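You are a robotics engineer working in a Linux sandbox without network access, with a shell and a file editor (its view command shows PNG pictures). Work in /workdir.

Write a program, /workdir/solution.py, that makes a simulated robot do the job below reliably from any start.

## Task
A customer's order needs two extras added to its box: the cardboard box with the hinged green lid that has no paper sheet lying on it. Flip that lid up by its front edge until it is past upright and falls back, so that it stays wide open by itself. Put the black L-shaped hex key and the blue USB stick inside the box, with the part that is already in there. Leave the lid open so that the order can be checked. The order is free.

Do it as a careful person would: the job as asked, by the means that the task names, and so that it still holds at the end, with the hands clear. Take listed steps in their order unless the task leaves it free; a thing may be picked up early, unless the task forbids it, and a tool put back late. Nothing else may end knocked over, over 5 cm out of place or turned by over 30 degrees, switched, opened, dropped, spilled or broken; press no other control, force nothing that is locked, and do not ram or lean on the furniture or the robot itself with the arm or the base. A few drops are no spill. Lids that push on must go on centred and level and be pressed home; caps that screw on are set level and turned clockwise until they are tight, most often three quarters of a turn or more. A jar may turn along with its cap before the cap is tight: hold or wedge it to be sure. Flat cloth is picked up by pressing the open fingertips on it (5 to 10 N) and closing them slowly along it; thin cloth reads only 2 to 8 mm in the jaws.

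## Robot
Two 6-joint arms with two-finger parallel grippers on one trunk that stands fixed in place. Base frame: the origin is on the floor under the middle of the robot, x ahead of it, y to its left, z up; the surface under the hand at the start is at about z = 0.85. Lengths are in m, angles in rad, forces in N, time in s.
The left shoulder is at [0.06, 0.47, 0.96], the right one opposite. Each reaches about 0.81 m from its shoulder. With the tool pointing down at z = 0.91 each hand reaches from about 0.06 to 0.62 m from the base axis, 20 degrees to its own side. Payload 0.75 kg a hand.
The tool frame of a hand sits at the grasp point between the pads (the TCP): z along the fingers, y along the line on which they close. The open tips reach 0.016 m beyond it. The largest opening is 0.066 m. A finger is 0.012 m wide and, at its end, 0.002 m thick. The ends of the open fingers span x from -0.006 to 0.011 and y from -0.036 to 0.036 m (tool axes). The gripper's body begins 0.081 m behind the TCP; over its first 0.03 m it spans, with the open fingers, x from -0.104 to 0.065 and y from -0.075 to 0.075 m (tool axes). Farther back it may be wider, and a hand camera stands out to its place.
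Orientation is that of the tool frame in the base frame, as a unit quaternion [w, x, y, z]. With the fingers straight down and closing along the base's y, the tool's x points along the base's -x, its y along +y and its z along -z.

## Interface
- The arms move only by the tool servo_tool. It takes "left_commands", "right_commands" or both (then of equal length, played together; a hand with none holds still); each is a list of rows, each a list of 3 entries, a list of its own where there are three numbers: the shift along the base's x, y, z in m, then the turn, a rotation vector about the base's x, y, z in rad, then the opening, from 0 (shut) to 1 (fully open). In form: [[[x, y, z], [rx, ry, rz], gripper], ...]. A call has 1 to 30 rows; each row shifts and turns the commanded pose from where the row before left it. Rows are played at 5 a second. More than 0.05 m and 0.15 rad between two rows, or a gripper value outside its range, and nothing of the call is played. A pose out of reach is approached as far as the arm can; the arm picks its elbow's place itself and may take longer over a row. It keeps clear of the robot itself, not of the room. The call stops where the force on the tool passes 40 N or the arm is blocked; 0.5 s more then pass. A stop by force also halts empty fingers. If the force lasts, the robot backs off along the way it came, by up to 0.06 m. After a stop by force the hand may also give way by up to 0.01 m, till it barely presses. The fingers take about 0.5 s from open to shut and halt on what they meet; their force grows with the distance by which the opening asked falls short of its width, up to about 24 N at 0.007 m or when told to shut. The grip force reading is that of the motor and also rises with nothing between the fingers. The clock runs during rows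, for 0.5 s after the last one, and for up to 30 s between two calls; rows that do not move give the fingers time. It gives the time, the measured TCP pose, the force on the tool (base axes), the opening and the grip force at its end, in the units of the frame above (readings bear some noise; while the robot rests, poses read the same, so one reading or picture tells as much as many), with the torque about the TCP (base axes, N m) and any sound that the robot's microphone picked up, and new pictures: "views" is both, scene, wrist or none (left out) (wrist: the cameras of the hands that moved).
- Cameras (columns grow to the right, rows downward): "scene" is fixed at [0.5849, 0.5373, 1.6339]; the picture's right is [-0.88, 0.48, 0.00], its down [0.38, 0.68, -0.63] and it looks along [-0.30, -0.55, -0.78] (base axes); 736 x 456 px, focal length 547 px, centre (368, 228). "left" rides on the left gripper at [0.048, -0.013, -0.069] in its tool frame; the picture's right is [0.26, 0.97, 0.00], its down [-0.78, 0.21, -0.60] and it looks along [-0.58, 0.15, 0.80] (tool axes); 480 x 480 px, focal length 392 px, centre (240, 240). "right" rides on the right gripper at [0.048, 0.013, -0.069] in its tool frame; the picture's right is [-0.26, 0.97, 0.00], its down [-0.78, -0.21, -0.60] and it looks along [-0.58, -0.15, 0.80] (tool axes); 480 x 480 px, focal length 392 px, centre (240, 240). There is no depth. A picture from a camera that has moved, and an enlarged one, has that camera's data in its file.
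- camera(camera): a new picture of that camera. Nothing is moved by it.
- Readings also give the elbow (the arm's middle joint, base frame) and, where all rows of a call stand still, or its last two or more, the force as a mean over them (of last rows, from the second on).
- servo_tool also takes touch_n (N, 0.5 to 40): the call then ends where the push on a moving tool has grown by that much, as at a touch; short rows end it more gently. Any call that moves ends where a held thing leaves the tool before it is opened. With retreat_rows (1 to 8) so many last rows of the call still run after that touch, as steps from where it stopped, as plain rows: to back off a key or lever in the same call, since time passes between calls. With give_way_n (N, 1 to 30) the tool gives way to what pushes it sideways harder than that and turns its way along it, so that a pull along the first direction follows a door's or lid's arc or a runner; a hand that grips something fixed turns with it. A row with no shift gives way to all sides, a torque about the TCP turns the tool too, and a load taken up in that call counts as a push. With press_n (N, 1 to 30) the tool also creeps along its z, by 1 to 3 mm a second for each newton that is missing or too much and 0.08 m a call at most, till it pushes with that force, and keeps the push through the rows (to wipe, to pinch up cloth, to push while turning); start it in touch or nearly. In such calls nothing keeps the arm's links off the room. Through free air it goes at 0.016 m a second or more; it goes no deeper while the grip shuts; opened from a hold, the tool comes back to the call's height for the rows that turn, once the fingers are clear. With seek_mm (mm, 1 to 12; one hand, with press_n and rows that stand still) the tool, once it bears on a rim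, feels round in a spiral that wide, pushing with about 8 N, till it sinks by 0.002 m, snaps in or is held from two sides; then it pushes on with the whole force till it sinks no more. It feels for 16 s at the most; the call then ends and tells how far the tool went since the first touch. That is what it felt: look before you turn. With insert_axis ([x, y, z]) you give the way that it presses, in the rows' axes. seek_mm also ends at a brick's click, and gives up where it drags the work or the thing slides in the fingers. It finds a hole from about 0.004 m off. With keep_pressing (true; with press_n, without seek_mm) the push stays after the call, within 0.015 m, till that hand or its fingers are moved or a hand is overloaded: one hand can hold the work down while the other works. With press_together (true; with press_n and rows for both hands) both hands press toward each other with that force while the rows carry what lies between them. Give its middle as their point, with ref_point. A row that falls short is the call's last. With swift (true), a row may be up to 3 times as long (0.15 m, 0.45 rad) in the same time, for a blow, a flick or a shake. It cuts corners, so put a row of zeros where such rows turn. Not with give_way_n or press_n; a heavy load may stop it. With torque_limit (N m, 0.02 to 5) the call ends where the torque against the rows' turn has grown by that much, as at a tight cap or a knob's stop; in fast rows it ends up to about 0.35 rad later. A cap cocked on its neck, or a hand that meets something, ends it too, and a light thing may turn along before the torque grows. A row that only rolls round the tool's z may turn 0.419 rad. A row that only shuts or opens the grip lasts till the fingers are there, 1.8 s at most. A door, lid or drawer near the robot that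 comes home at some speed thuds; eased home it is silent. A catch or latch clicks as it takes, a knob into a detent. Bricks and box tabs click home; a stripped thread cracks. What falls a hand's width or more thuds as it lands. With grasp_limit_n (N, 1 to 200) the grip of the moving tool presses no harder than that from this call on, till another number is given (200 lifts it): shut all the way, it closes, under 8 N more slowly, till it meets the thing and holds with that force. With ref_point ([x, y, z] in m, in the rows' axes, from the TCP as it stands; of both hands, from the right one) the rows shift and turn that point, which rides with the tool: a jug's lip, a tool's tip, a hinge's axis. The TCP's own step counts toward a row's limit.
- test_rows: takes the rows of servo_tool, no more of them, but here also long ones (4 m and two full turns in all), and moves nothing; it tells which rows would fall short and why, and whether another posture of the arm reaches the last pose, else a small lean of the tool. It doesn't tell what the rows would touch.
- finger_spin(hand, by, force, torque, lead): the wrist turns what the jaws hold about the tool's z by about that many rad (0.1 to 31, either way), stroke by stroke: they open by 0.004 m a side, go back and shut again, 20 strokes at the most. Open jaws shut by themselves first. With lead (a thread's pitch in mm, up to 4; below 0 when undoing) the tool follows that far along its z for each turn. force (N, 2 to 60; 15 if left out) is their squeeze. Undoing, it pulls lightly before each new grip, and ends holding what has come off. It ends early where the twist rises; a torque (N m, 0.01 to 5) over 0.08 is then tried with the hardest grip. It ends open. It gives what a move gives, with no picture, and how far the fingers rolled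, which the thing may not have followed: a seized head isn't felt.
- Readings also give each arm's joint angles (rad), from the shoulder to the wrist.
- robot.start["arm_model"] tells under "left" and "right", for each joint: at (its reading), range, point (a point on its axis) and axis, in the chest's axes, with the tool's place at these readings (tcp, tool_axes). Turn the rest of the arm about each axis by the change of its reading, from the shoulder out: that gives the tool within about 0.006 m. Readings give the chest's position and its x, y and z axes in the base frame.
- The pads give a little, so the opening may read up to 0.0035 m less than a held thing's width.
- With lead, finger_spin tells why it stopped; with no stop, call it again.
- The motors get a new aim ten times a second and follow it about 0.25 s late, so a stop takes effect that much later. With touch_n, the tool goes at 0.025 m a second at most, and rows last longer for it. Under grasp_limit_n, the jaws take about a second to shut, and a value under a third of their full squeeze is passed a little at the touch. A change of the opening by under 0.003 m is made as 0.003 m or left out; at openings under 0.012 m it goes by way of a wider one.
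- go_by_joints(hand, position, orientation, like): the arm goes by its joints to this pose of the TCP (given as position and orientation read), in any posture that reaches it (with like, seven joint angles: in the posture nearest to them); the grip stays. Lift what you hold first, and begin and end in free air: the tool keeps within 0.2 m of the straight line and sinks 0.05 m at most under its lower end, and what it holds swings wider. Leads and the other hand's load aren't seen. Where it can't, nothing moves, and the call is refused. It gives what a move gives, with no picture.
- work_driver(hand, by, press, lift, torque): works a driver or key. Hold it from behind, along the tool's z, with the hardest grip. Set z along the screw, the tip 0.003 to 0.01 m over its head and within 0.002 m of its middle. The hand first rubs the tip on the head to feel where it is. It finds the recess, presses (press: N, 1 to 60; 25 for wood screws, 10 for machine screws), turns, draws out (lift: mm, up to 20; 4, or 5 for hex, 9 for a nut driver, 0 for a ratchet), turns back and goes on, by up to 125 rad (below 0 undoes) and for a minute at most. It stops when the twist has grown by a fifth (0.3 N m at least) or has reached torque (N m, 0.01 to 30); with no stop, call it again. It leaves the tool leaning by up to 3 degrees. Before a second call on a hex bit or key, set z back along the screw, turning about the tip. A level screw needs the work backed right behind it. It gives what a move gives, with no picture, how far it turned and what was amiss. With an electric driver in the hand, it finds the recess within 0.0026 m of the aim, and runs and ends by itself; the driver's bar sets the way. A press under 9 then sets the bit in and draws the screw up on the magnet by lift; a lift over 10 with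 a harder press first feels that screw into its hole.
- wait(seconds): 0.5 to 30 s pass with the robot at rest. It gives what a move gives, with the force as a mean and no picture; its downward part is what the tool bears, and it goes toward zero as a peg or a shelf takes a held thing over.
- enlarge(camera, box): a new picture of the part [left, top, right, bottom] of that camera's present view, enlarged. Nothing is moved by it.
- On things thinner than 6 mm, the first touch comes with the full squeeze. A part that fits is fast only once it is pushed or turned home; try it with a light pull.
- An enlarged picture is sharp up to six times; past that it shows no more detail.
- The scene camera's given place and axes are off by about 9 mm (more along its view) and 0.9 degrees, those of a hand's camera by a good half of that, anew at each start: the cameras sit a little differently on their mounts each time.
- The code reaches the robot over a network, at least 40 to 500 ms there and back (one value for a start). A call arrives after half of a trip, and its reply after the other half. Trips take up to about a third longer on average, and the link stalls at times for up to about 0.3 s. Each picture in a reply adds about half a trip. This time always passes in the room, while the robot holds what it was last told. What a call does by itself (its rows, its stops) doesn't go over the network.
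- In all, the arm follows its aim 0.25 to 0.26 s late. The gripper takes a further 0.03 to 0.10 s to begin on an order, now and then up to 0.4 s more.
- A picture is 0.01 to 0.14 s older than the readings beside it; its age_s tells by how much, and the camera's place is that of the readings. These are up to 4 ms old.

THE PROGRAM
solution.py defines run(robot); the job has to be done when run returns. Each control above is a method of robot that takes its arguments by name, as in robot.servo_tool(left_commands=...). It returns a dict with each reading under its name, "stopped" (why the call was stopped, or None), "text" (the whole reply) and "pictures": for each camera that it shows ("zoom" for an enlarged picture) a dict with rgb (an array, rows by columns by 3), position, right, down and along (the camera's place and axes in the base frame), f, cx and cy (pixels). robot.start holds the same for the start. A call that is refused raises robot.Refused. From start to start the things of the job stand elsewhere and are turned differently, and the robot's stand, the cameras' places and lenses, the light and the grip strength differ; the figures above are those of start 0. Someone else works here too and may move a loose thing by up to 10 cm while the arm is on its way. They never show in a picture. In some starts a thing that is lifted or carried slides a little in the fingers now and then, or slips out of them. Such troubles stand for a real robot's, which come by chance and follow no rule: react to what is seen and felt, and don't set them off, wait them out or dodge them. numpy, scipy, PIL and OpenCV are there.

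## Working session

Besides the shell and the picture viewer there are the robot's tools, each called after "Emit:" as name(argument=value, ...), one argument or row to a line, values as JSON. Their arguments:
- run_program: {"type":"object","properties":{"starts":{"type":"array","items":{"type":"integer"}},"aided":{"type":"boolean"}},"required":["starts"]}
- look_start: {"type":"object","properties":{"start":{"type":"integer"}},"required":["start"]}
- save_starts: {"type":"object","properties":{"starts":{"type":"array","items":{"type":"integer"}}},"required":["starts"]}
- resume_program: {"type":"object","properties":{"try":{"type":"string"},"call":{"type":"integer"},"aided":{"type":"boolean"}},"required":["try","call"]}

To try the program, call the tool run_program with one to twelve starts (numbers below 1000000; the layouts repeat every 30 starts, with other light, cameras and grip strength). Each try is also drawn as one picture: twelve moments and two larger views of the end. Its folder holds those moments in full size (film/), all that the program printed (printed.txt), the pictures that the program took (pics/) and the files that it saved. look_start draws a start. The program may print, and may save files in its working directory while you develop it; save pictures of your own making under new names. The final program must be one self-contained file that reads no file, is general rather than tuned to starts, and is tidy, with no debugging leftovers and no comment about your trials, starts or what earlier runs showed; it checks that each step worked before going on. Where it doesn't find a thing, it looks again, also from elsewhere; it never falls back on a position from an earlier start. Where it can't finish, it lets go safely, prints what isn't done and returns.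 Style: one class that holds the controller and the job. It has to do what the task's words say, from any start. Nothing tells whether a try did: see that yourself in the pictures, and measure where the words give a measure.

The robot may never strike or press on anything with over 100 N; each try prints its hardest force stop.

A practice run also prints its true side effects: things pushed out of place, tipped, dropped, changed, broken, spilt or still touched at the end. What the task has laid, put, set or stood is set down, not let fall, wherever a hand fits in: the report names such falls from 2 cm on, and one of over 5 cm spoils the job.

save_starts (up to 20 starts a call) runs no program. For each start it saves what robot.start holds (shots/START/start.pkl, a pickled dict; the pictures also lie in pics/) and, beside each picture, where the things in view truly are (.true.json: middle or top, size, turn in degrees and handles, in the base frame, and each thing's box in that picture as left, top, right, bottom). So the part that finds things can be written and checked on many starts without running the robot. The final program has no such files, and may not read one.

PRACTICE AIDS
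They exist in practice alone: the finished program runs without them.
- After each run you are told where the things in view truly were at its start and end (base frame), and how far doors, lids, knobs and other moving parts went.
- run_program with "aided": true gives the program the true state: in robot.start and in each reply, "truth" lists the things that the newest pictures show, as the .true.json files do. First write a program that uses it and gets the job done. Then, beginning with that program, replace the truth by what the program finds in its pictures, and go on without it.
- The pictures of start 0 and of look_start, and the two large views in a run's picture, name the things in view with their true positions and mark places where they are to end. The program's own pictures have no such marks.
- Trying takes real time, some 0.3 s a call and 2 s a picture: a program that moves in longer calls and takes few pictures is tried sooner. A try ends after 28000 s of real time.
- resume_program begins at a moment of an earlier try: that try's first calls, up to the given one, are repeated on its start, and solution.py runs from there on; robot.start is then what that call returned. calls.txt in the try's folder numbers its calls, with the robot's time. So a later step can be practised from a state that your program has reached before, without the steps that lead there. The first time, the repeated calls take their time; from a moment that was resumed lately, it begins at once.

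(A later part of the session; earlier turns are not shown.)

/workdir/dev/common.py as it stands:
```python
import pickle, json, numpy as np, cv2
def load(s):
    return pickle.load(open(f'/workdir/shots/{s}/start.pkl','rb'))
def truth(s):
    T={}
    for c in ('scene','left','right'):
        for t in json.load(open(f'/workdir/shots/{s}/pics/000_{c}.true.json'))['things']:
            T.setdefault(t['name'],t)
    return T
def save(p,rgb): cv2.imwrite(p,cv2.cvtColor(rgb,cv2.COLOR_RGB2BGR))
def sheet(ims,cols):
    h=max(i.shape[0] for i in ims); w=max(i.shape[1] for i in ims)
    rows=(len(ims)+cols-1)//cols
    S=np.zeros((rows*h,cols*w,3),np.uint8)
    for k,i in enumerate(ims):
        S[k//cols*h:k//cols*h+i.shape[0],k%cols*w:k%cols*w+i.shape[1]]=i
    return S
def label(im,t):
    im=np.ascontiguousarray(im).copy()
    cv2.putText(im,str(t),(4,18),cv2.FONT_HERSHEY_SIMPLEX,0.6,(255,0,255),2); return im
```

View /workdir/v/scenes0.png

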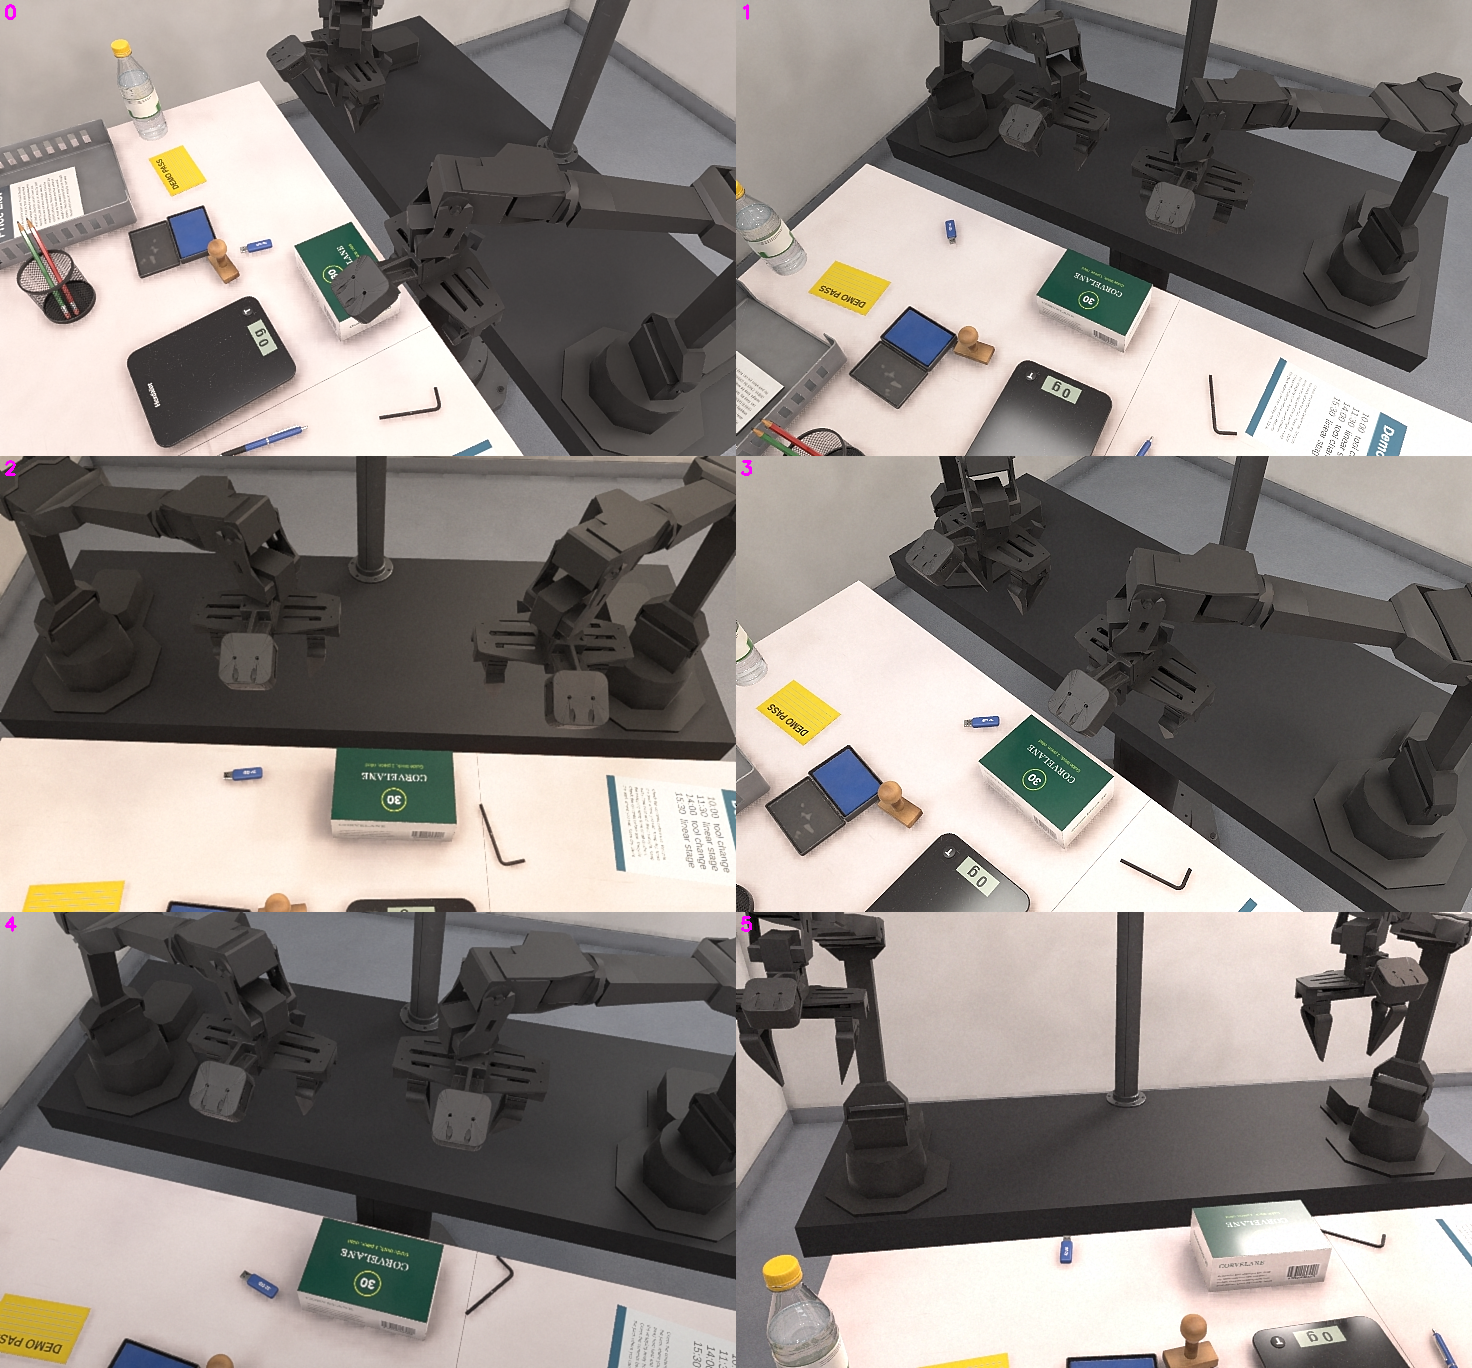

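```bash
cd /workdir/dev; cat > a.py <<'E'
from common import *
save('/workdir/v/scenesA.png',sheet([label(cv2.resize(load(s)['pictures']['scene']['rgb'],None,fx=.66,fy=.66,interpolation=cv2.INTER_AREA),s) for s in range(16,31)],3))
save('/workdir/v/handsA.png',sheet([label(cv2.resize(load(s)['pictures'][c]['rgb'],None,fx=.75,fy=.75,interpolation=cv2.INTER_AREA),s) for s in (2,5,9,10,18,20) for c in ('right','left')],4))
names={}
for s in range(40):
    for n,t in truth(s).items():
        names.setdefault(n,[]).append((t['centre'],t.get('size')))
for n,v in names.items():
    c=np.array([a for a,b in v]); print(n,len(v),c.min(0),c.max(0),v[0][1])
E
python3 a.py
```

```text
large stock box lid 40 [0.306 0.    0.91 ] [0.356 0.1   0.91 ] None
hex key 40 [0.283 0.145 0.852] [0.434 0.37  0.852] [0.095, 0.036, 0.005]
usb stick 40 [ 0.273 -0.341  0.854] [ 0.463 -0.032  0.854] [0.058, 0.018, 0.009]
large stock box 40 [0.31 0.   0.88] [0.36 0.1  0.88] [0.168, 0.111, 0.061]
demo flyer 37 [0.335 0.42  0.85 ] [0.385 0.52  0.85 ] None
rubber stamp 38 [ 0.48  -0.14   0.889] [ 0.53  -0.04   0.889] [0.062, 0.032, 0.078]
pen 40 [0.54  0.17  0.855] [0.59  0.27  0.855] [0.142, 0.012, 0.01]
kitchen scale tare button 38 [ 0.477 -0.03   0.869] [0.527 0.071 0.869] None
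grey laptop right key 21 [0.575 0.323 0.873] [0.625 0.423 0.873] None
grey laptop down key 14 [0.575 0.341 0.873] [0.625 0.441 0.873] None
grey laptop up key 10 [0.574 0.409 0.873] [0.624 0.459 0.873] None
grey laptop end key 12 [0.592 0.323 0.873] [0.643 0.423 0.873] None
grey laptop left key 7 [0.574 0.427 0.873] [0.624 0.477 0.873] None
grey laptop shift key 5 [0.592 0.407 0.873] [0.642 0.457 0.873] None
grey laptop ctrl key 1 [0.624 0.494 0.873] [0.624 0.494 0.873] None
grey laptop pgdn key 8 [0.61  0.373 0.873] [0.66  0.423 0.873] None
kitchen scale 38 [0.56  0.03  0.859] [0.61  0.13  0.859] [0.17, 0.22, 0.018]
ink pad 35 [ 0.54  -0.24   0.858] [ 0.59  -0.14   0.858] [0.11, 0.144, 0.016]
index card 12 [ 0.48  -0.42   0.851] [ 0.53  -0.32   0.851] [0.127, 0.076, 0.002]
lid 4 [ 0.49 -0.46  1.06] [ 0.54 -0.46  1.06] [0.032, 0.032, 0.013]
water bottle 4 [ 0.49  -0.46   0.956] [ 0.54  -0.46   0.956] [0.064, 0.064, 0.213]
```

View /workdir/v/scenesA.png

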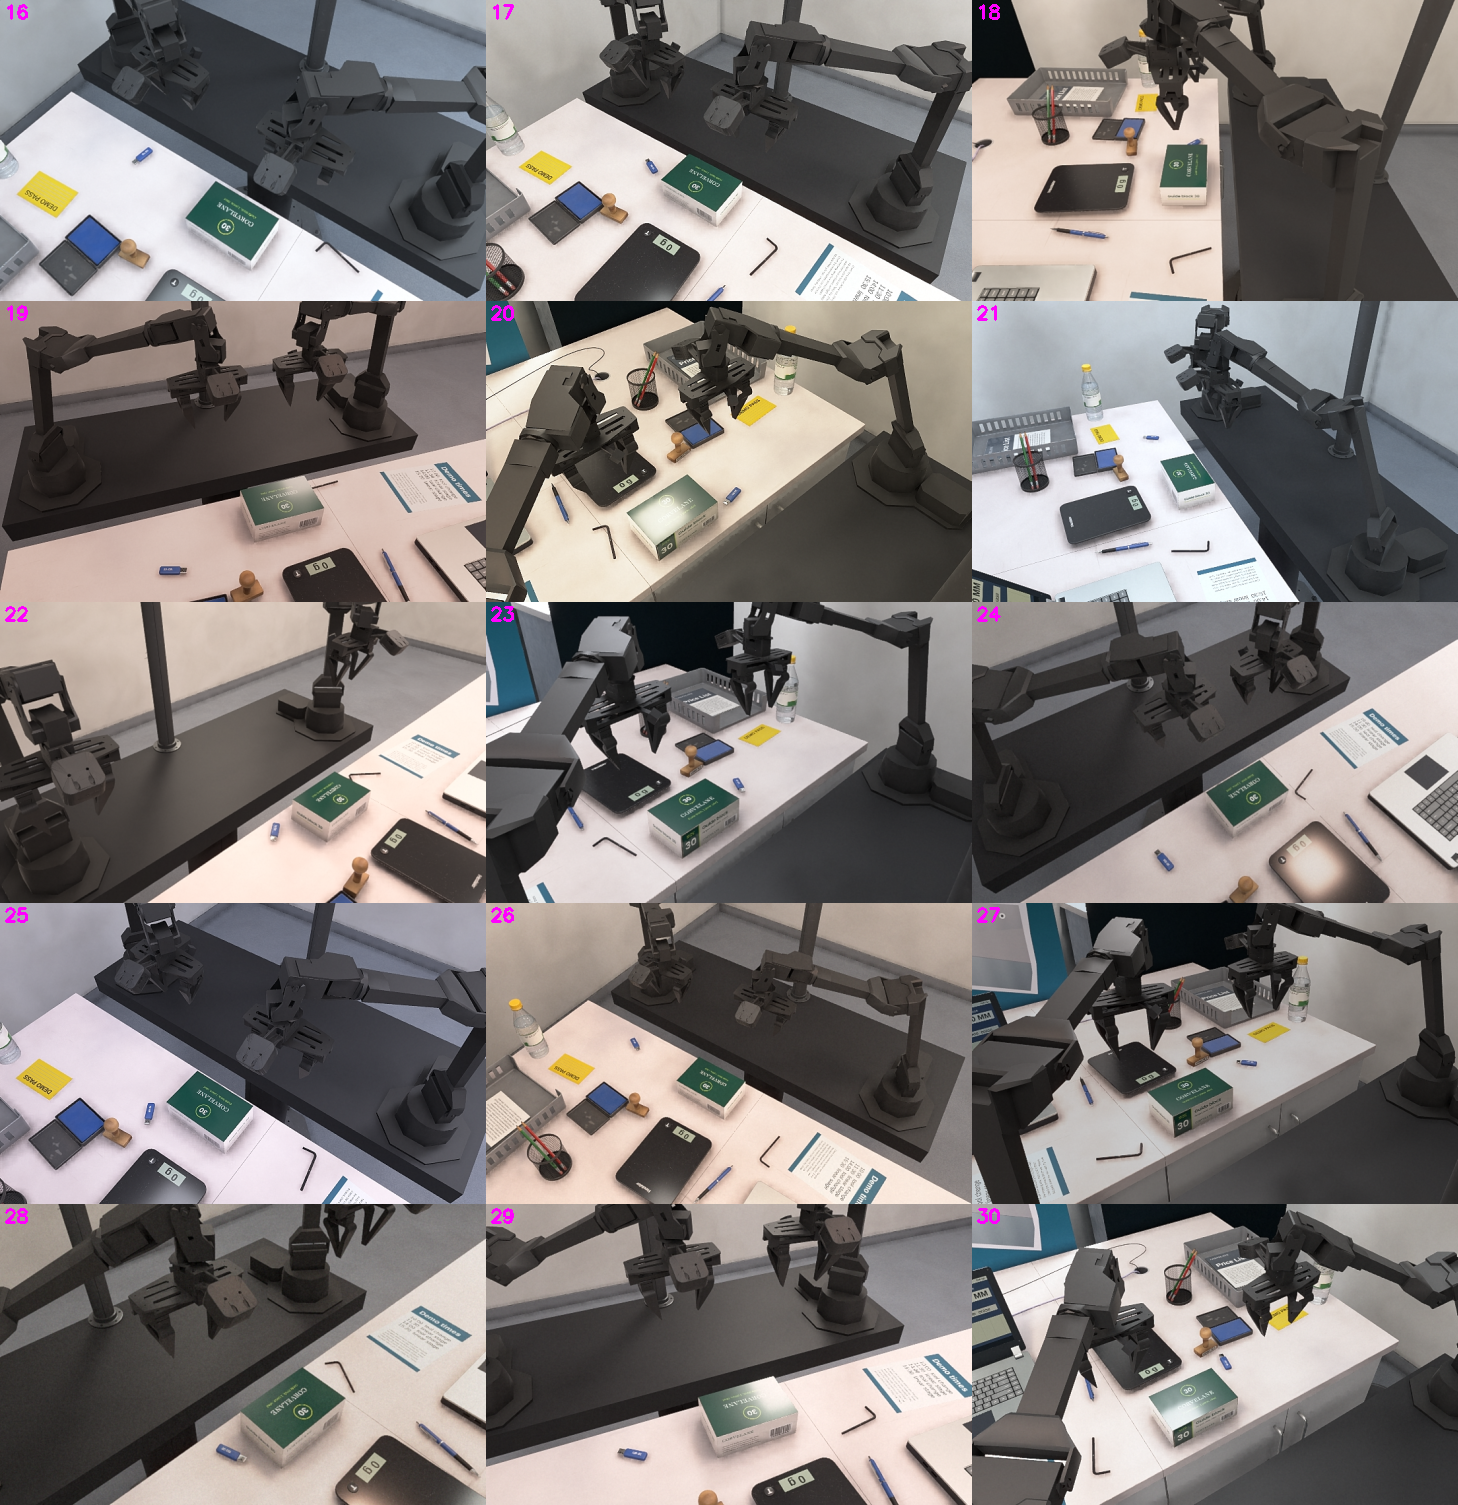

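View /workdir/v/handsA.png

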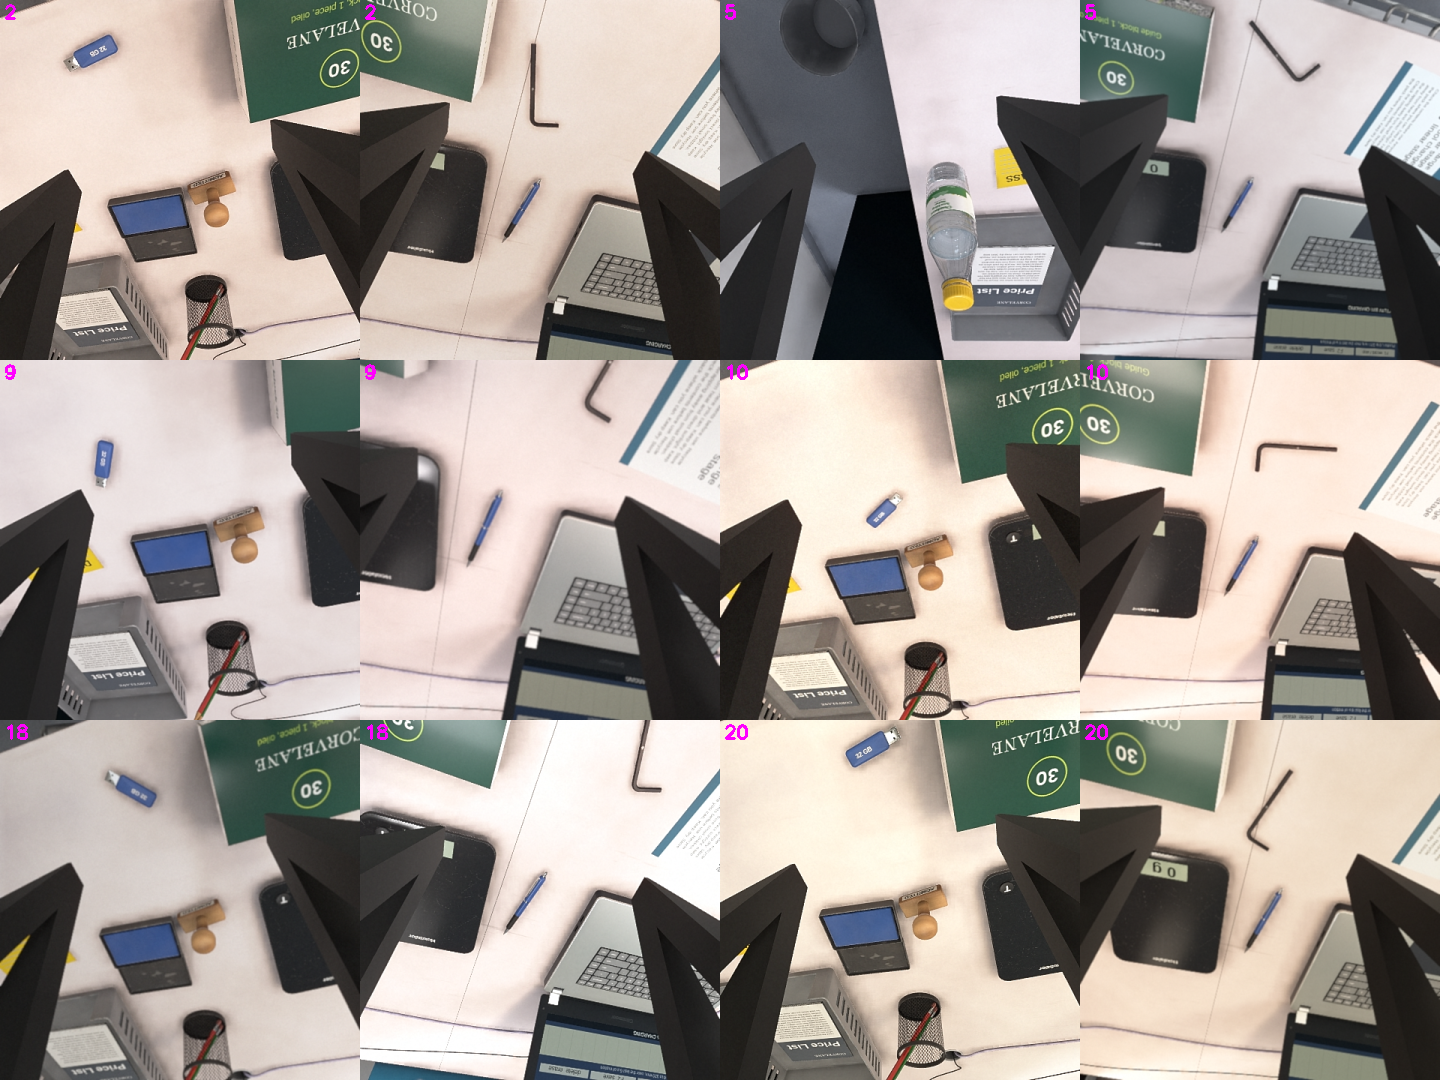

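```bash
cd /workdir; cat > solution.py <<'E'
import numpy as np, pickle
from scipy.spatial.transform import Rotation as Rot
def R_of(q): return Rot.from_quat([q[1],q[2],q[3],q[0]]).as_matrix()
DOWN=np.diag([-1.,1,-1])
def run(robot):
    st={'r':robot.start}
    def show(tag,r,h='left'):
        print(tag, r.get('clock'), r[h+'_position'], np.round(np.degrees(Rot.from_matrix(R_of(r[h+'_orientation'])@DOWN.T).as_rotvec()),1), r[h+'_ft_force'], r[h+'_finger_gap'], r['stopped'])
    def go(h,p,R,g,views='none',**k):
        r=st['r']; p0=np.array(r[h+'_position']); R0=R_of(r[h+'_orientation'])
        d=np.array(p)-p0; w=Rot.from_matrix(R@R0.T).as_rotvec()
        n=int(max(1,np.ceil(np.linalg.norm(d)/0.025),np.ceil(np.linalg.norm(w)/0.1)))
        rows=[[(d/n).tolist(),(w/n).tolist(),g]]*n
        r=robot.servo_tool(**{h+'_commands':rows},views=views,**k); st['r']=r
        show('go %s'%np.round(p,3),r,h); return r
    print(robot.start.get('truth') and [t['name'] for t in robot.start['truth']])
    for i in range(3):
        r=robot.servo_tool(left_commands=[[[0,0,0],[0,0,0],1.0]]*2); st['r']=r; show('zero',r)
    print(r['text']); print(r.keys())
    sc=robot.start['pictures']['scene']
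    def proj(P,c):
        d=np.array(P)-c['position']; return np.array([c['cx']+c['f']*d@c['right']/(d@c['along']),c['cy']+c['f']*d@c['down']/(d@c['along'])])
    u=proj([0.31,0.05,0.89],sc)
    z=robot.enlarge(camera='scene',box=[int(u[0]-80),int(u[1]-60),int(u[0]+80),int(u[1]+60)])
    print(z['text'],{k:(v if k!='rgb' else v.shape) for k,v in z['pictures']['zoom'].items()})
    go('right',[0.3,-0.3,1.11],DOWN,1.0)
    go('left',[0.28,0.1,1.1],DOWN,1.0,views='both')
    go('left',[0.2,0.08,1.05],DOWN,1.0,views='both')
    for i in range(2):
        r=robot.servo_tool(left_commands=[[[0,0,0],[0,0,0],1.0]]*2); st['r']=r; show('zero',r)
    Ry=lambda a: Rot.from_euler('y',a,degrees=True).as_matrix()
    go('left',[0.2,0.08,1.0],Ry(-30)@DOWN,1.0,views='both')
    go('left',[0.2,0.08,0.96],Ry(-45)@DOWN,0.5,views='both')
    r=go('left',[0.2,0.08,0.95],Ry(-55)@DOWN,0.0,views='both')
    print(r['text'])
    print(robot.test_rows(left_commands=[[[0.02,0,-0.06],[0,0,0],0.0]])['text'])
    print(robot.test_rows(left_commands=[[[0.02,0,-0.06],[0,0,0],0.0],[[0,0,0],[0,-0.3,0],0.0],[[0,0,0],[0,-0.3,0],0.0]]))
E
```

```text
(no output)
```

Emit:
run_program(
  starts=[20],
  aided=true,
)

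```text
start 20: the program ran to its end; ended at 24 s after 14 calls; force stops 0; side effects: none; picture: runs/004_start20/film.png
truly, at the start (base frame, m): large stock box lid middle [0.306, 0.05, 0.91], turned to -0.0 degrees (shut 0.0, open 165.0); hex key middle [0.372, 0.199, 0.852], turned -20.0 degrees; usb stick middle [0.279, -0.099, 0.854], turned 102.0 degrees; large stock box middle [0.31, 0.05, 0.88], turned -90.0 degrees; rubber stamp middle [0.48, -0.09, 0.889], turned -82.0 degrees; kitchen scale tare button middle [0.477, 0.02, 0.869], slid to -0.0 (shut 0.0, open 0.002); pen middle [0.54, 0.22, 0.855], turned -10.0 degrees; ink pad middle [0.54, -0.19, 0.858], turned -94.0 degrees; kitchen scale middle [0.56, 0.08, 0.859], turned -87.0 degrees; demo flyer middle [0.335, 0.47, 0.85], its own corners [[0.251, 0.373, 0.85], [0.398, 0.358, 0.85], [0.42, 0.567, 0.85], [0.272, 0.582, 0.85]], 100% lying open; grey laptop right key middle [0.575, 0.373, 0.873], slid to -0.0 (shut 0.0, open 0.002); grey laptop down key middle [0.575, 0.391, 0.873], slid to -0.0 (shut 0.0, open 0.002); grey laptop end key middle [0.593, 0.373, 0.873], slid to -0.0 (shut 0.0, open 0.002); grey laptop pgdn key middle [0.61, 0.373, 0.873], slid to -0.0 (shut 0.0, open 0.002); grey laptop shift key middle [0.592, 0.407, 0.873], slid to -0.0 (shut 0.0, open 0.002); index card middle [0.48, -0.37, 0.851], turned -85.0 degrees
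truly, at the end (base frame, m): large stock box lid middle [0.306, 0.05, 0.91], turned to -0.0 degrees (shut 0.0, open 165.0); hex key middle [0.372, 0.199, 0.852], turned -20.0 degrees; usb stick middle [0.279, -0.099, 0.854], turned 102.0 degrees; large stock box middle [0.31, 0.05, 0.88], turned -90.0 degrees; kitchen scale tare button middle [0.477, 0.02, 0.869], slid to -0.0 (shut 0.0, open 0.002); index card middle [0.48, -0.37, 0.851], turned -85.0 degrees; water bottle middle [0.49, -0.51, 0.956], turned -70.0 degrees; rubber stamp middle [0.48, -0.09, 0.889], turned -82.0 degrees; ink pad middle [0.54, -0.19, 0.858], turned -94.0 degrees; kitchen scale middle [0.56, 0.08, 0.859], turned -87.0 degrees; pen middle [0.54, 0.22, 0.855], turned -10.0 degrees; demo flyer middle [0.335, 0.47, 0.85], its own corners [[0.251, 0.373, 0.85], [0.398, 0.358, 0.85], [0.42, 0.567, 0.85], [0.272, 0.582, 0.85]], 100% lying open
truly, parts that move: large stock box lid turns from 0 (shut) to 165 (open) degrees: -0 at the start, -0 to -0 on the way, -0 at the end; kitchen scale tare button slides from 0 (shut) to 2 (open) mm: -0 at the start, -0 to -0 on the way, -0 at the end; grey laptop right key slides from 0 (shut) to 2 (open) mm: -0 at the start, -0 to -0 on the way, -0 at the end; grey laptop down key slides from 0 (shut) to 2 (open) mm: -0 at the start, -0 to -0 on the way, -0 at the end; grey laptop end key slides from 0 (shut) to 2 (open) mm: -0 at the start, -0 to -0 on the way, -0 at the end; grey laptop pgdn key slides from 0 (shut) to 2 (open) mm: -0 at the start, -0 to -0 on the way, -0 at the end; grey laptop shift key slides from 0 (shut) to 2 (open) mm: -0 at the start, -0 to -0 on the way, -0 at the end
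(row 3: the arm would meet the robot's body; short by 0.0 m and 0.14 rad; no clear posture reaches the last pose from here; it does with the tool turned by [0.0, 0.192, -0.192] rad about the base axes)", 'left hand would fall short': "row 3 (row 3: the arm would meet the robot's body; short by 0.0 m and 0.14 rad; no clear posture reaches the last pose from here; it does with the tool turned by [0.0, 0.192, -0.192] rad about the base axes)", 'truth': [{'name': 'large stock box lid', 'centre': [0.306, 0.05, 0.91], 'handles': [[0.257, 0.05, 0.911]], 'moves': 'turns', 'axis': [0.0, 1.0, 0.0], 'pivot': [0.365, 0.05, 0.912], 'now': -0.0, 'shut_open': [0.0, 165.0]}, {'name': 'hex key', 'centre': [0.372, 0.199, 0.852], 'size': [0.095, 0.036, 0.005], 'yaw': -20.0, 'tilt': 0, 'foot_top_z': [0.85, 0.855], 'handles': [[0.358, 0.188, 0.852]]}, {'name': 'usb stick', 'centre': [0.279, -0.099, 0.854], 'size': [0.058, 0.018, 0.009], 'yaw': 102.0, 'tilt': 0, 'foot_top_z': [0.85, 0.859]}, {'name': 'large stock box', 'centre': [0.31, 0.05, 0.88], 'size': [0.168, 0.111, 0.061], 'yaw': -90.0, 'tilt': 0, 'foot_top_z': [0.85, 0.911]}, {'name': 'kitchen scale tare button', 'centre': [0.477, 0.02, 0.869], 'handles': [[0.477, 0.02, 0.871]], 'moves': 'slides', 'axis': [0.0, 0.0, -1.0], 'now': -0.0, 'shut_open': [0.0, 0.002]}, {'name': 'index card', 'centre': [0.48, -0.37, 0.851], 'size': [0.127, 0.076, 0.002], 'yaw': -85.0, 'tilt': 0, 'foot_top_z': [0.85, 0.852]}, {'name': 'water bottle', 'centre': [0.49, -0.51, 0.956], 'size': [0.064, 0.064, 0.213], 'yaw': -70.0, 'tilt': 0, 'foot_top_z': [0.85, 1.063]}, {'name': 'rubber stamp', 'centre': [0.48, -0.09, 0.889], 'size': [0.062, 0.032, 0.078], 'yaw': -82.0, 'tilt': 0, 'foot_top_z': [0.85, 0.928], 'handles': [[0.48, -0.09, 0.911]]}, {'name': 'ink pad',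 'centre': [0.54, -0.19, 0.858], 'size': [0.11, 0.144, 0.016], 'yaw': -94.0, 'tilt': 0, 'foot_top_z': [0.85, 0.866]}, {'name': 'kitchen scale', 'centre': [0.56, 0.08, 0.859], 'size': [0.17, 0.22, 0.018], 'yaw': -87.0, 'tilt': 0, 'foot_top_z': [0.85, 0.868]}, {'name': 'pen', 'centre': [0.54, 0.22, 0.855], 'size': [0.142, 0.012, 0.01], 'yaw': -10.0, 'tilt': 0, 'foot_top_z': [0.85, 0.86]}, {'name': 'demo flyer', 'centre': [0.335, 0.47, 0.85], 'corners': [[0.42, 0.567, 0.85], [0.272, 0.582, 0.85], [0.251, 0.373, 0.85], [0.398, 0.358, 0.85]], 'top_z': 0.85, 'own_corners': [[0.251, 0.373, 0.85], [0.398, 0.358, 0.85], [0.42, 0.567, 0.85], [0.272, 0.582, 0.85]], 'lies_open': 1.0}], 'pictures': {}}
```

```bash
cd /workdir/runs/004_start20; ls . pics film; cut -c1-400 printed.txt; cat calls.txt | cut -c1-200; cat pics/*zoom*.json
```

```text
.:
calls.txt
film
film.png
pics
printed.txt
solution.py

film:
00_0s.png
01_8s.png
02_8s.png
03_10s.png
04_12s.png
05_12s.png
06_18s.png
07_18s.png
08_20s.png
09_22s.png
10_22s.png
11_24s.png

pics:
000_left.json
000_left.png
000_right.json
000_right.png
000_scene.json
000_scene.png
004_zoom.json
004_zoom.png
007_left.json
007_left.png
007_scene.json
007_scene.png
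008_left.json
008_left.png
008_scene.json
008_scene.png
011_left.json
011_left.png
011_scene.json
011_scene.png
012_left.json
012_left.png
012_scene.json
012_scene.png
013_left.json
013_left.png
013_scene.json
013_scene.png
['large stock box lid', 'hex key', 'usb stick', 'large stock box', 'rubber stamp', 'kitchen scale tare button', 'pen', 'ink pad', 'kitchen scale', 'demo flyer', 'grey laptop right key', 'grey laptop down key', 'grey laptop end key', 'grey laptop pgdn key', 'grey laptop shift key', 'index card']
zero 1.2 [0.3055, 0.1807, 1.1172] [0.5 0.3 0. ] [-3.0, 5.4, -5.2] 0.0659 None
zero 2.7 [0.3055, 0.1806, 1.1174] [0.5 0.3 0. ] [-2.5, 3.6, -4.3] 0.0659 None
zero 4.2 [0.3054, 0.1806, 1.1175] [0.5 0.2 0. ] [-2.0, 2.9, -3.2] 0.0659 None
clock: 4.2
left_position: [0.3054, 0.1806, 1.1175]
left_orientation: [-0.002, 0.0, 1.0, 0.004]
left_ft_force: [-2.0, 2.9, -3.2]
left_mean force: [-2.49, 3.62, -4.01]
left_wrist_torque: [-0.27, -0.1, -0.08]
left_finger_gap: 0.0659
left_grip_force: 0.0
left_joint angles: [0.869, 0.098, 0.0, 1.257, -0.002, 1.796, 0.867]
left_elbow: [0.117, 0.402, 1.253]
right_position: [0.2826, -0.0672, 1.1151]
right_orientation: [-0.003, -0.001, 1.0, -0.005]
right_ft_force: [4.4, 8.8, 6.9]
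right_mean force: [4.62, 8.31, 6.57]
right_wrist_torque: [-0.26, 0.06, -0.05]
right_finger_gap: 0.0659
right_grip_force: 0.1
right_joint angles: [1.066, 0.449, 0.0, 0.745, 0.002, 1.96, 1.063]
right_elbow: [0.1489, -0.3091, 1.2049]
left joints allow a turn about the tool's z of: [3.84, -2.094]
chest position: [-0.0002, 0.0002, 0.9599]
chest axes: [[1.0, 0.0, 0.0], [0.0, 1.0, 0.0], [0.0, 0.0, 1.0]]
dict_keys(['stopped', 'text', 'clock', 'left_position', 'left_orientation', 'left_ft_force', 'left_mean force', 'left_wrist_torque', 'left_finger_gap', 'left_grip_force', 'left_joint angles', 'left_elbow', 'right_position', 'right_orientation', 'right_ft_force', 'right_mean force', 'right_wrist_torque', 'right_finger_gap', 'right_grip_force', 'right_joint angles', 'right_elbow', "left joints allow
3.80 times; it has an f, cx and cy of its own {'position': array([-0.1754,  0.3234,  1.6325]), 'right': array([-0.6589, -0.7522,  0.    ]), 'down': array([-0.5398,  0.4728, -0.6965]), 'along': array([ 0.5239, -0.4589, -0.7176]), 'f': 2380.4, 'cx': 668.2, 'cy': -98.8, 'age_s': 0.037, 'rgb': (456, 736, 3)}
go [ 0.3  -0.3   1.11] 7.9 [0.3002, -0.2996, 1.1124] [ 0.1  0.7 -0.1] [11.2, 7.9, 8.8] 0.0659 None
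go [0.28 0.1  1.1 ] 9.9 [0.278, 0.1029, 1.1027] [ 0.  -0.2  0.1] [-7.9, 14.9, -8.6] 0.0659 None
go [0.2  0.08 1.05] 12.3 [0.2036, 0.0749, 1.0366] [ 1.6  0.3 -0.1] [6.2, -18.7, 4.5] 0.0659 None
zero 14.2 [0.2029, 0.0751, 1.0363] [ 1.5  0.3 -0.1] [6.7, -16.2, 3.5] 0.0659 None
zero 15.6 [0.2027, 0.0752, 1.0364] [ 1.5  0.3 -0.1] [6.9, -13.4, 1.9] 0.0659 None
go [0.2  0.08 1.  ] 17.9 [0.1986, 0.0819, 1.0013] [  0.  -29.9  -0.9] [2.3, -16.4, 1.2] 0.0659 None
go [0.2  0.08 0.96] 20.1 [0.2006, 0.0819, 0.9747] [ -2.  -45.3   0.1] [0.3, 0.3, 6.3] 0.0329 None
go [0.2  0.08 0.95] 22.0 [0.1994, 0.0786, 0.949] [ -0.1 -54.9  -0.2] [0.5, 0.4, 4.1] 0.0 None
clock: 22.0
left_position: [0.1994, 0.0786, 0.949]
left_orientation: [0.461, 0.002, 0.887, -0.001]
left_ft_force: [0.5, 0.4, 4.1]
left_wrist_torque: [-0.13, 0.25, -0.16]
left_finger_gap: 0.0
left_grip_force: 25.8
left_joint angles: [1.632, 0.286, 0.0, 1.874, -1.018, 1.285, 2.098]
left_elbow: [0.051, 0.3279, 1.231]
right_position: [0.2992, -0.301, 1.1121]
right_orientation: [-0.006, 0.002, 1.0, 0.002]
right_ft_force: [5.0, 4.9, 3.1]
right_wrist_torque: [-0.16, 0.06, -0.01]
right_finger_gap: 0.0659
right_grip_force: 0.1
right_joint angles: [0.607, -0.202, 0.0, 1.62, 0.01, 1.733, 0.613]
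right_elbow: [0.0582, -0.471, 1.2661]
left joints allow a turn about the tool's z of: [5.061, -0.873]
chest position: [-0.0002, 0.0002, 0.9599]
chest axes: [[1.0, 0.0, 0.0], [0.0, 1.0, 0.0], [0.0, 0.0, 1.0]]
every row is in reach
{'stopped': None, 'text': "left hand would fall short: row 3 (row 3: the arm would meet the robot's body; short by 0.0 m and 0.14 rad; no clear posture reaches the last pose from here; it does with the tool turned by [0.0, 0.192, -0.192] rad about the base axes)", 'left hand would fall short': "row 3 (row 3: the arm would meet the robot's body; short by 0.0 m and 0.14 rad; no clear posture reaches
1 1.2 s servo_tool
2 2.7 s servo_tool
3 4.2 s servo_tool
4 4.7 s enlarge
5 7.9 s servo_tool
6 9.9 s servo_tool
7 12.3 s servo_tool
8 14.2 s servo_tool
9 15.6 s servo_tool
10 17.9 s servo_tool
11 20.1 s servo_tool
12 22.0 s servo_tool
13 23.1 s test_rows
14 23.6 s test_rows
{"position": [-0.1754, 0.3234, 1.6325], "right": [-0.6589, -0.7522, 0.0], "down": [-0.5398, 0.4728, -0.6965], "along": [0.5239, -0.4589, -0.7176], "f": 2380.4, "cx": 668.2, "cy": -98.8, "age_s": 0.037}
```

View /workdir/runs/004_start20/film.png

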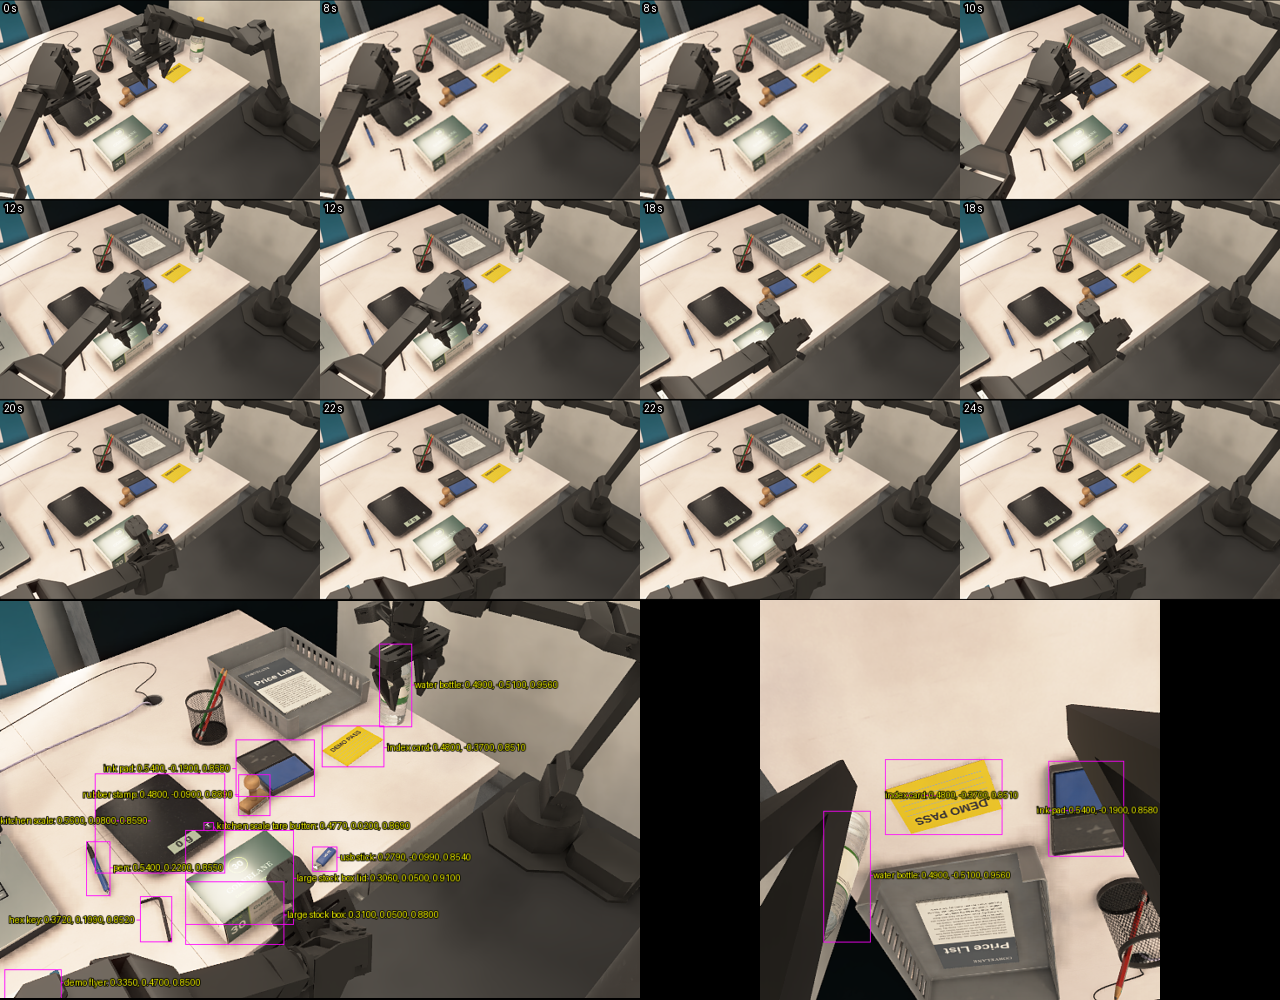

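```bash
cd /workdir/dev; cat > sh.py <<'E'
import sys,cv2,os
from common import *
out,cols,scale=sys.argv[1],int(sys.argv[2]),float(sys.argv[3])
ims=[]
for f in sys.argv[4:]:
    im=cv2.cvtColor(cv2.imread(f),cv2.COLOR_BGR2RGB)
    if scale!=1: im=cv2.resize(im,None,fx=scale,fy=scale,interpolation=cv2.INTER_AREA if scale<1 else cv2.INTER_CUBIC)
    p=f.split('/'); tag=os.path.basename(f)[:-4]
    for q in p:
        if '_start' in q: tag=q.split('_start')[1]+':'+tag
    ims.append(label(im,tag))
save('/workdir/v/'+out+'.png',sheet(ims,cols))
E
P=../runs/004_start20/pics; python3 sh.py a 3 1 $P/007_left.png $P/008_left.png $P/011_left.png $P/012_left.png $P/013_left.png
```

```text
(no output)
```

View /workdir/v/a.png

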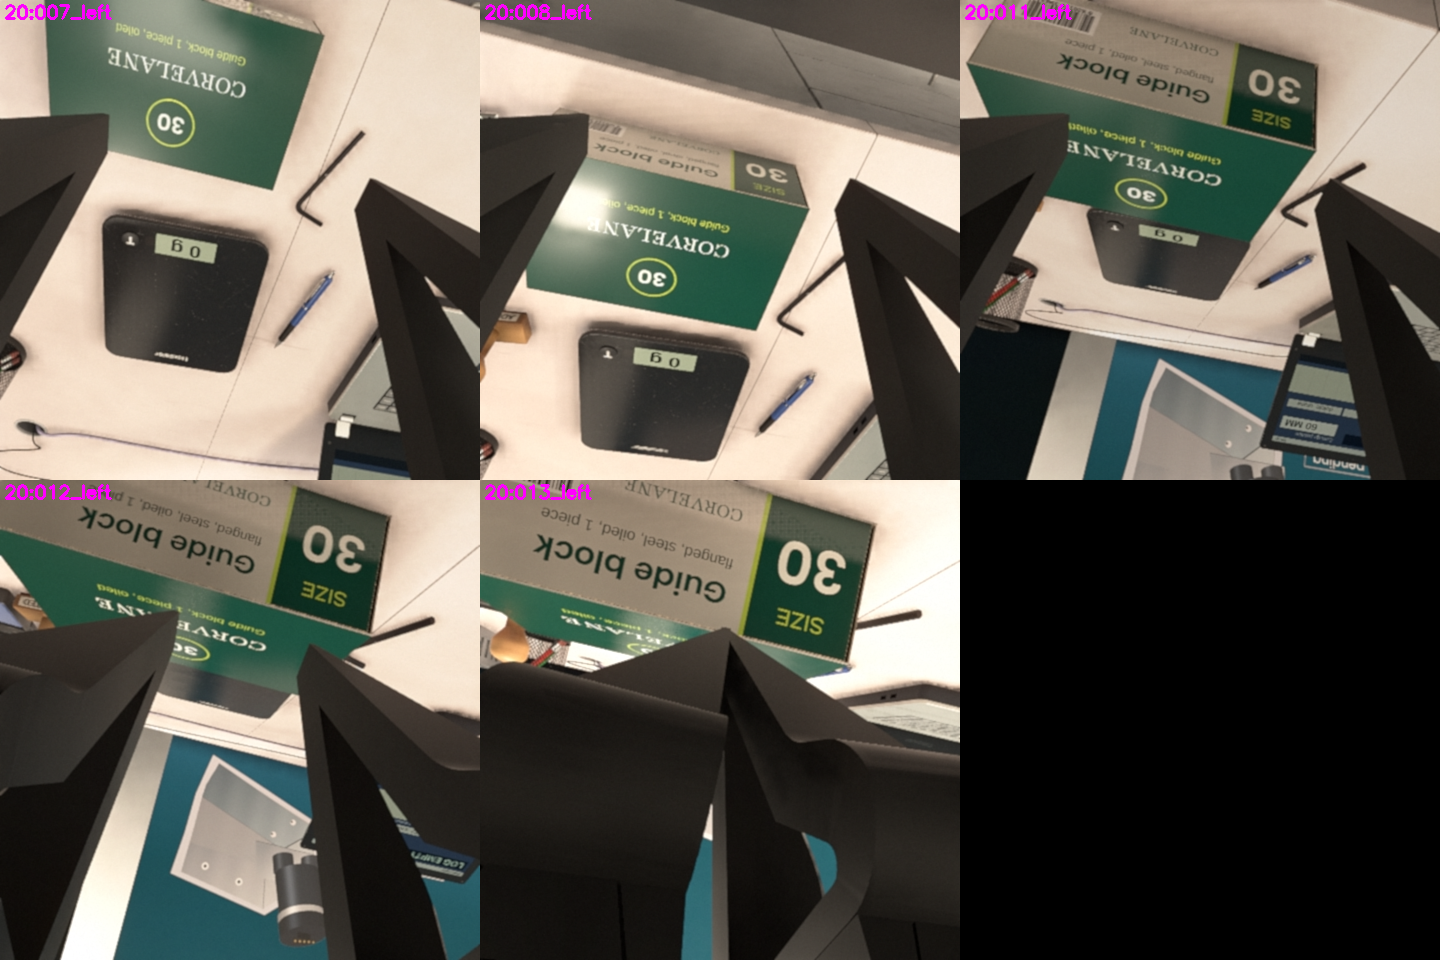

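View /workdir/runs/004_start20/pics/004_zoom.png

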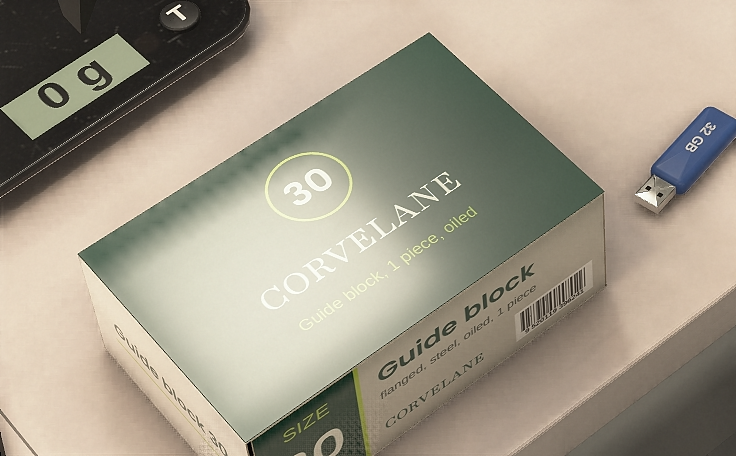

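```bash
cd /workdir; cat > dev/head.py <<'E'
import numpy as np, pickle
from scipy.spatial.transform import Rotation as Rot
def R_of(q): return Rot.from_quat([q[1],q[2],q[3],q[0]]).as_matrix()
DOWN=np.diag([-1.,1,-1])
Ry=lambda a: Rot.from_euler('y',a,degrees=True).as_matrix()
Rz=lambda a: Rot.from_euler('z',a,degrees=True).as_matrix()
Rx=lambda a: Rot.from_euler('x',a,degrees=True).as_matrix()
def proj(P,c):
    d=np.array(P)-c['position']; return np.array([c['cx']+c['f']*d@c['right']/(d@c['along']),c['cy']+c['f']*d@c['down']/(d@c['along'])])
class X:
    def __init__(s,robot):
        s.robot=robot; s.r=robot.start; s.T={}; s.note(robot.start); s.log=[]
    def note(s,r):
        for t in r.get('truth',[]): s.T[t['name']]=t
    def show(s,tag,r,h='left'):
        s.note(r)
        lid=s.T.get('large stock box lid',{}).get('now'); b=s.T.get('large stock box',{})
        print(tag, r.get('clock'), r[h+'_position'], np.round(np.degrees(Rot.from_matrix(R_of(r[h+'_orientation'])@DOWN.T).as_rotvec()),1), r[h+'_ft_force'], r[h+'_finger_gap'], r['stopped'],'lid',lid,b.get('centre'),b.get('yaw'),b.get('tilt'))
    def go(s,h,p,R,g,views='none',step=0.025,hold=0,**k):
        r=s.r; p0=np.array(r[h+'_position']); R0=R_of(r[h+'_orientation'])
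        d=np.array(p)-p0; w=Rot.from_matrix(R@R0.T).as_rotvec()
        n=int(min(30-hold,max(1,np.ceil(np.linalg.norm(d)/step),np.ceil(np.linalg.norm(w)/0.1))))
        rows=[[(d/n).tolist(),(w/n).tolist(),g]]*n+[[[0,0,0],[0,0,0],g]]*hold
        r=s.robot.servo_tool(**{h+'_commands':rows},views=views,**k); s.r=r
        s.show('go %s'%np.round(p,4),r,h); return r
    def rel(s,h,d,g,n=1,w=(0,0,0),views='none',hold=0,**k):
        rows=[[(np.array(d)/n).tolist(),(np.array(w)/n).tolist(),g]]*n+[[[0,0,0],[0,0,0],g]]*hold
        r=s.robot.servo_tool(**{h+'_commands':rows},views=views,**k); s.r=r
        s.show('rel %s'%np.round(d,4),r,h); return r
    def zoom(s,cam,u,w,h=None):
        h=h or w
        return s.robot.enlarge(camera=cam,box=[int(u[0]-w),int(u[1]-h),int(u[0]+w),int(u[1]+h)])
E
cat dev/head.py - > solution.py <<'E'
def run(robot):
    x=X(robot)
    sc=robot.start['pictures']['scene']
    x.zoom('scene',proj([0.255,0.134,0.905],sc),30,19)
    x.zoom('scene',proj([0.255,-0.034,0.905],sc),30,19)
    x.go('right',[0.3,-0.3,1.11],DOWN,1.0)
    x.go('left',[0.2,0.12,1.03],DOWN,1.0)
    x.go('left',[0.2,0.12,0.96],Ry(-55)@DOWN,1.0)
    r=x.go('left',[0.225,0.125,0.92],Ry(-55)@DOWN,1.0,views='wrist')
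    x.zoom('left',proj([0.255,0.134,0.91],r['pictures']['left']),70)
    r=x.go('left',[0.225,0.05,0.92],Ry(-55)@DOWN,1.0,views='wrist')
    x.zoom('left',proj([0.255,0.05,0.91],r['pictures']['left']),70)
    x.go('left',[0.2,0.2,0.99],Ry(-55)@DOWN,1.0)
    R=Rz(-90)@Ry(-40)@DOWN
    x.go('left',[0.24,0.2,0.99],R,1.0)
    r=x.go('left',[0.245,0.17,0.93],R,1.0,views='both')
    x.zoom('left',proj([0.255,0.134,0.91],r['pictures']['left']),70)
E
```

```text
(no output)
```

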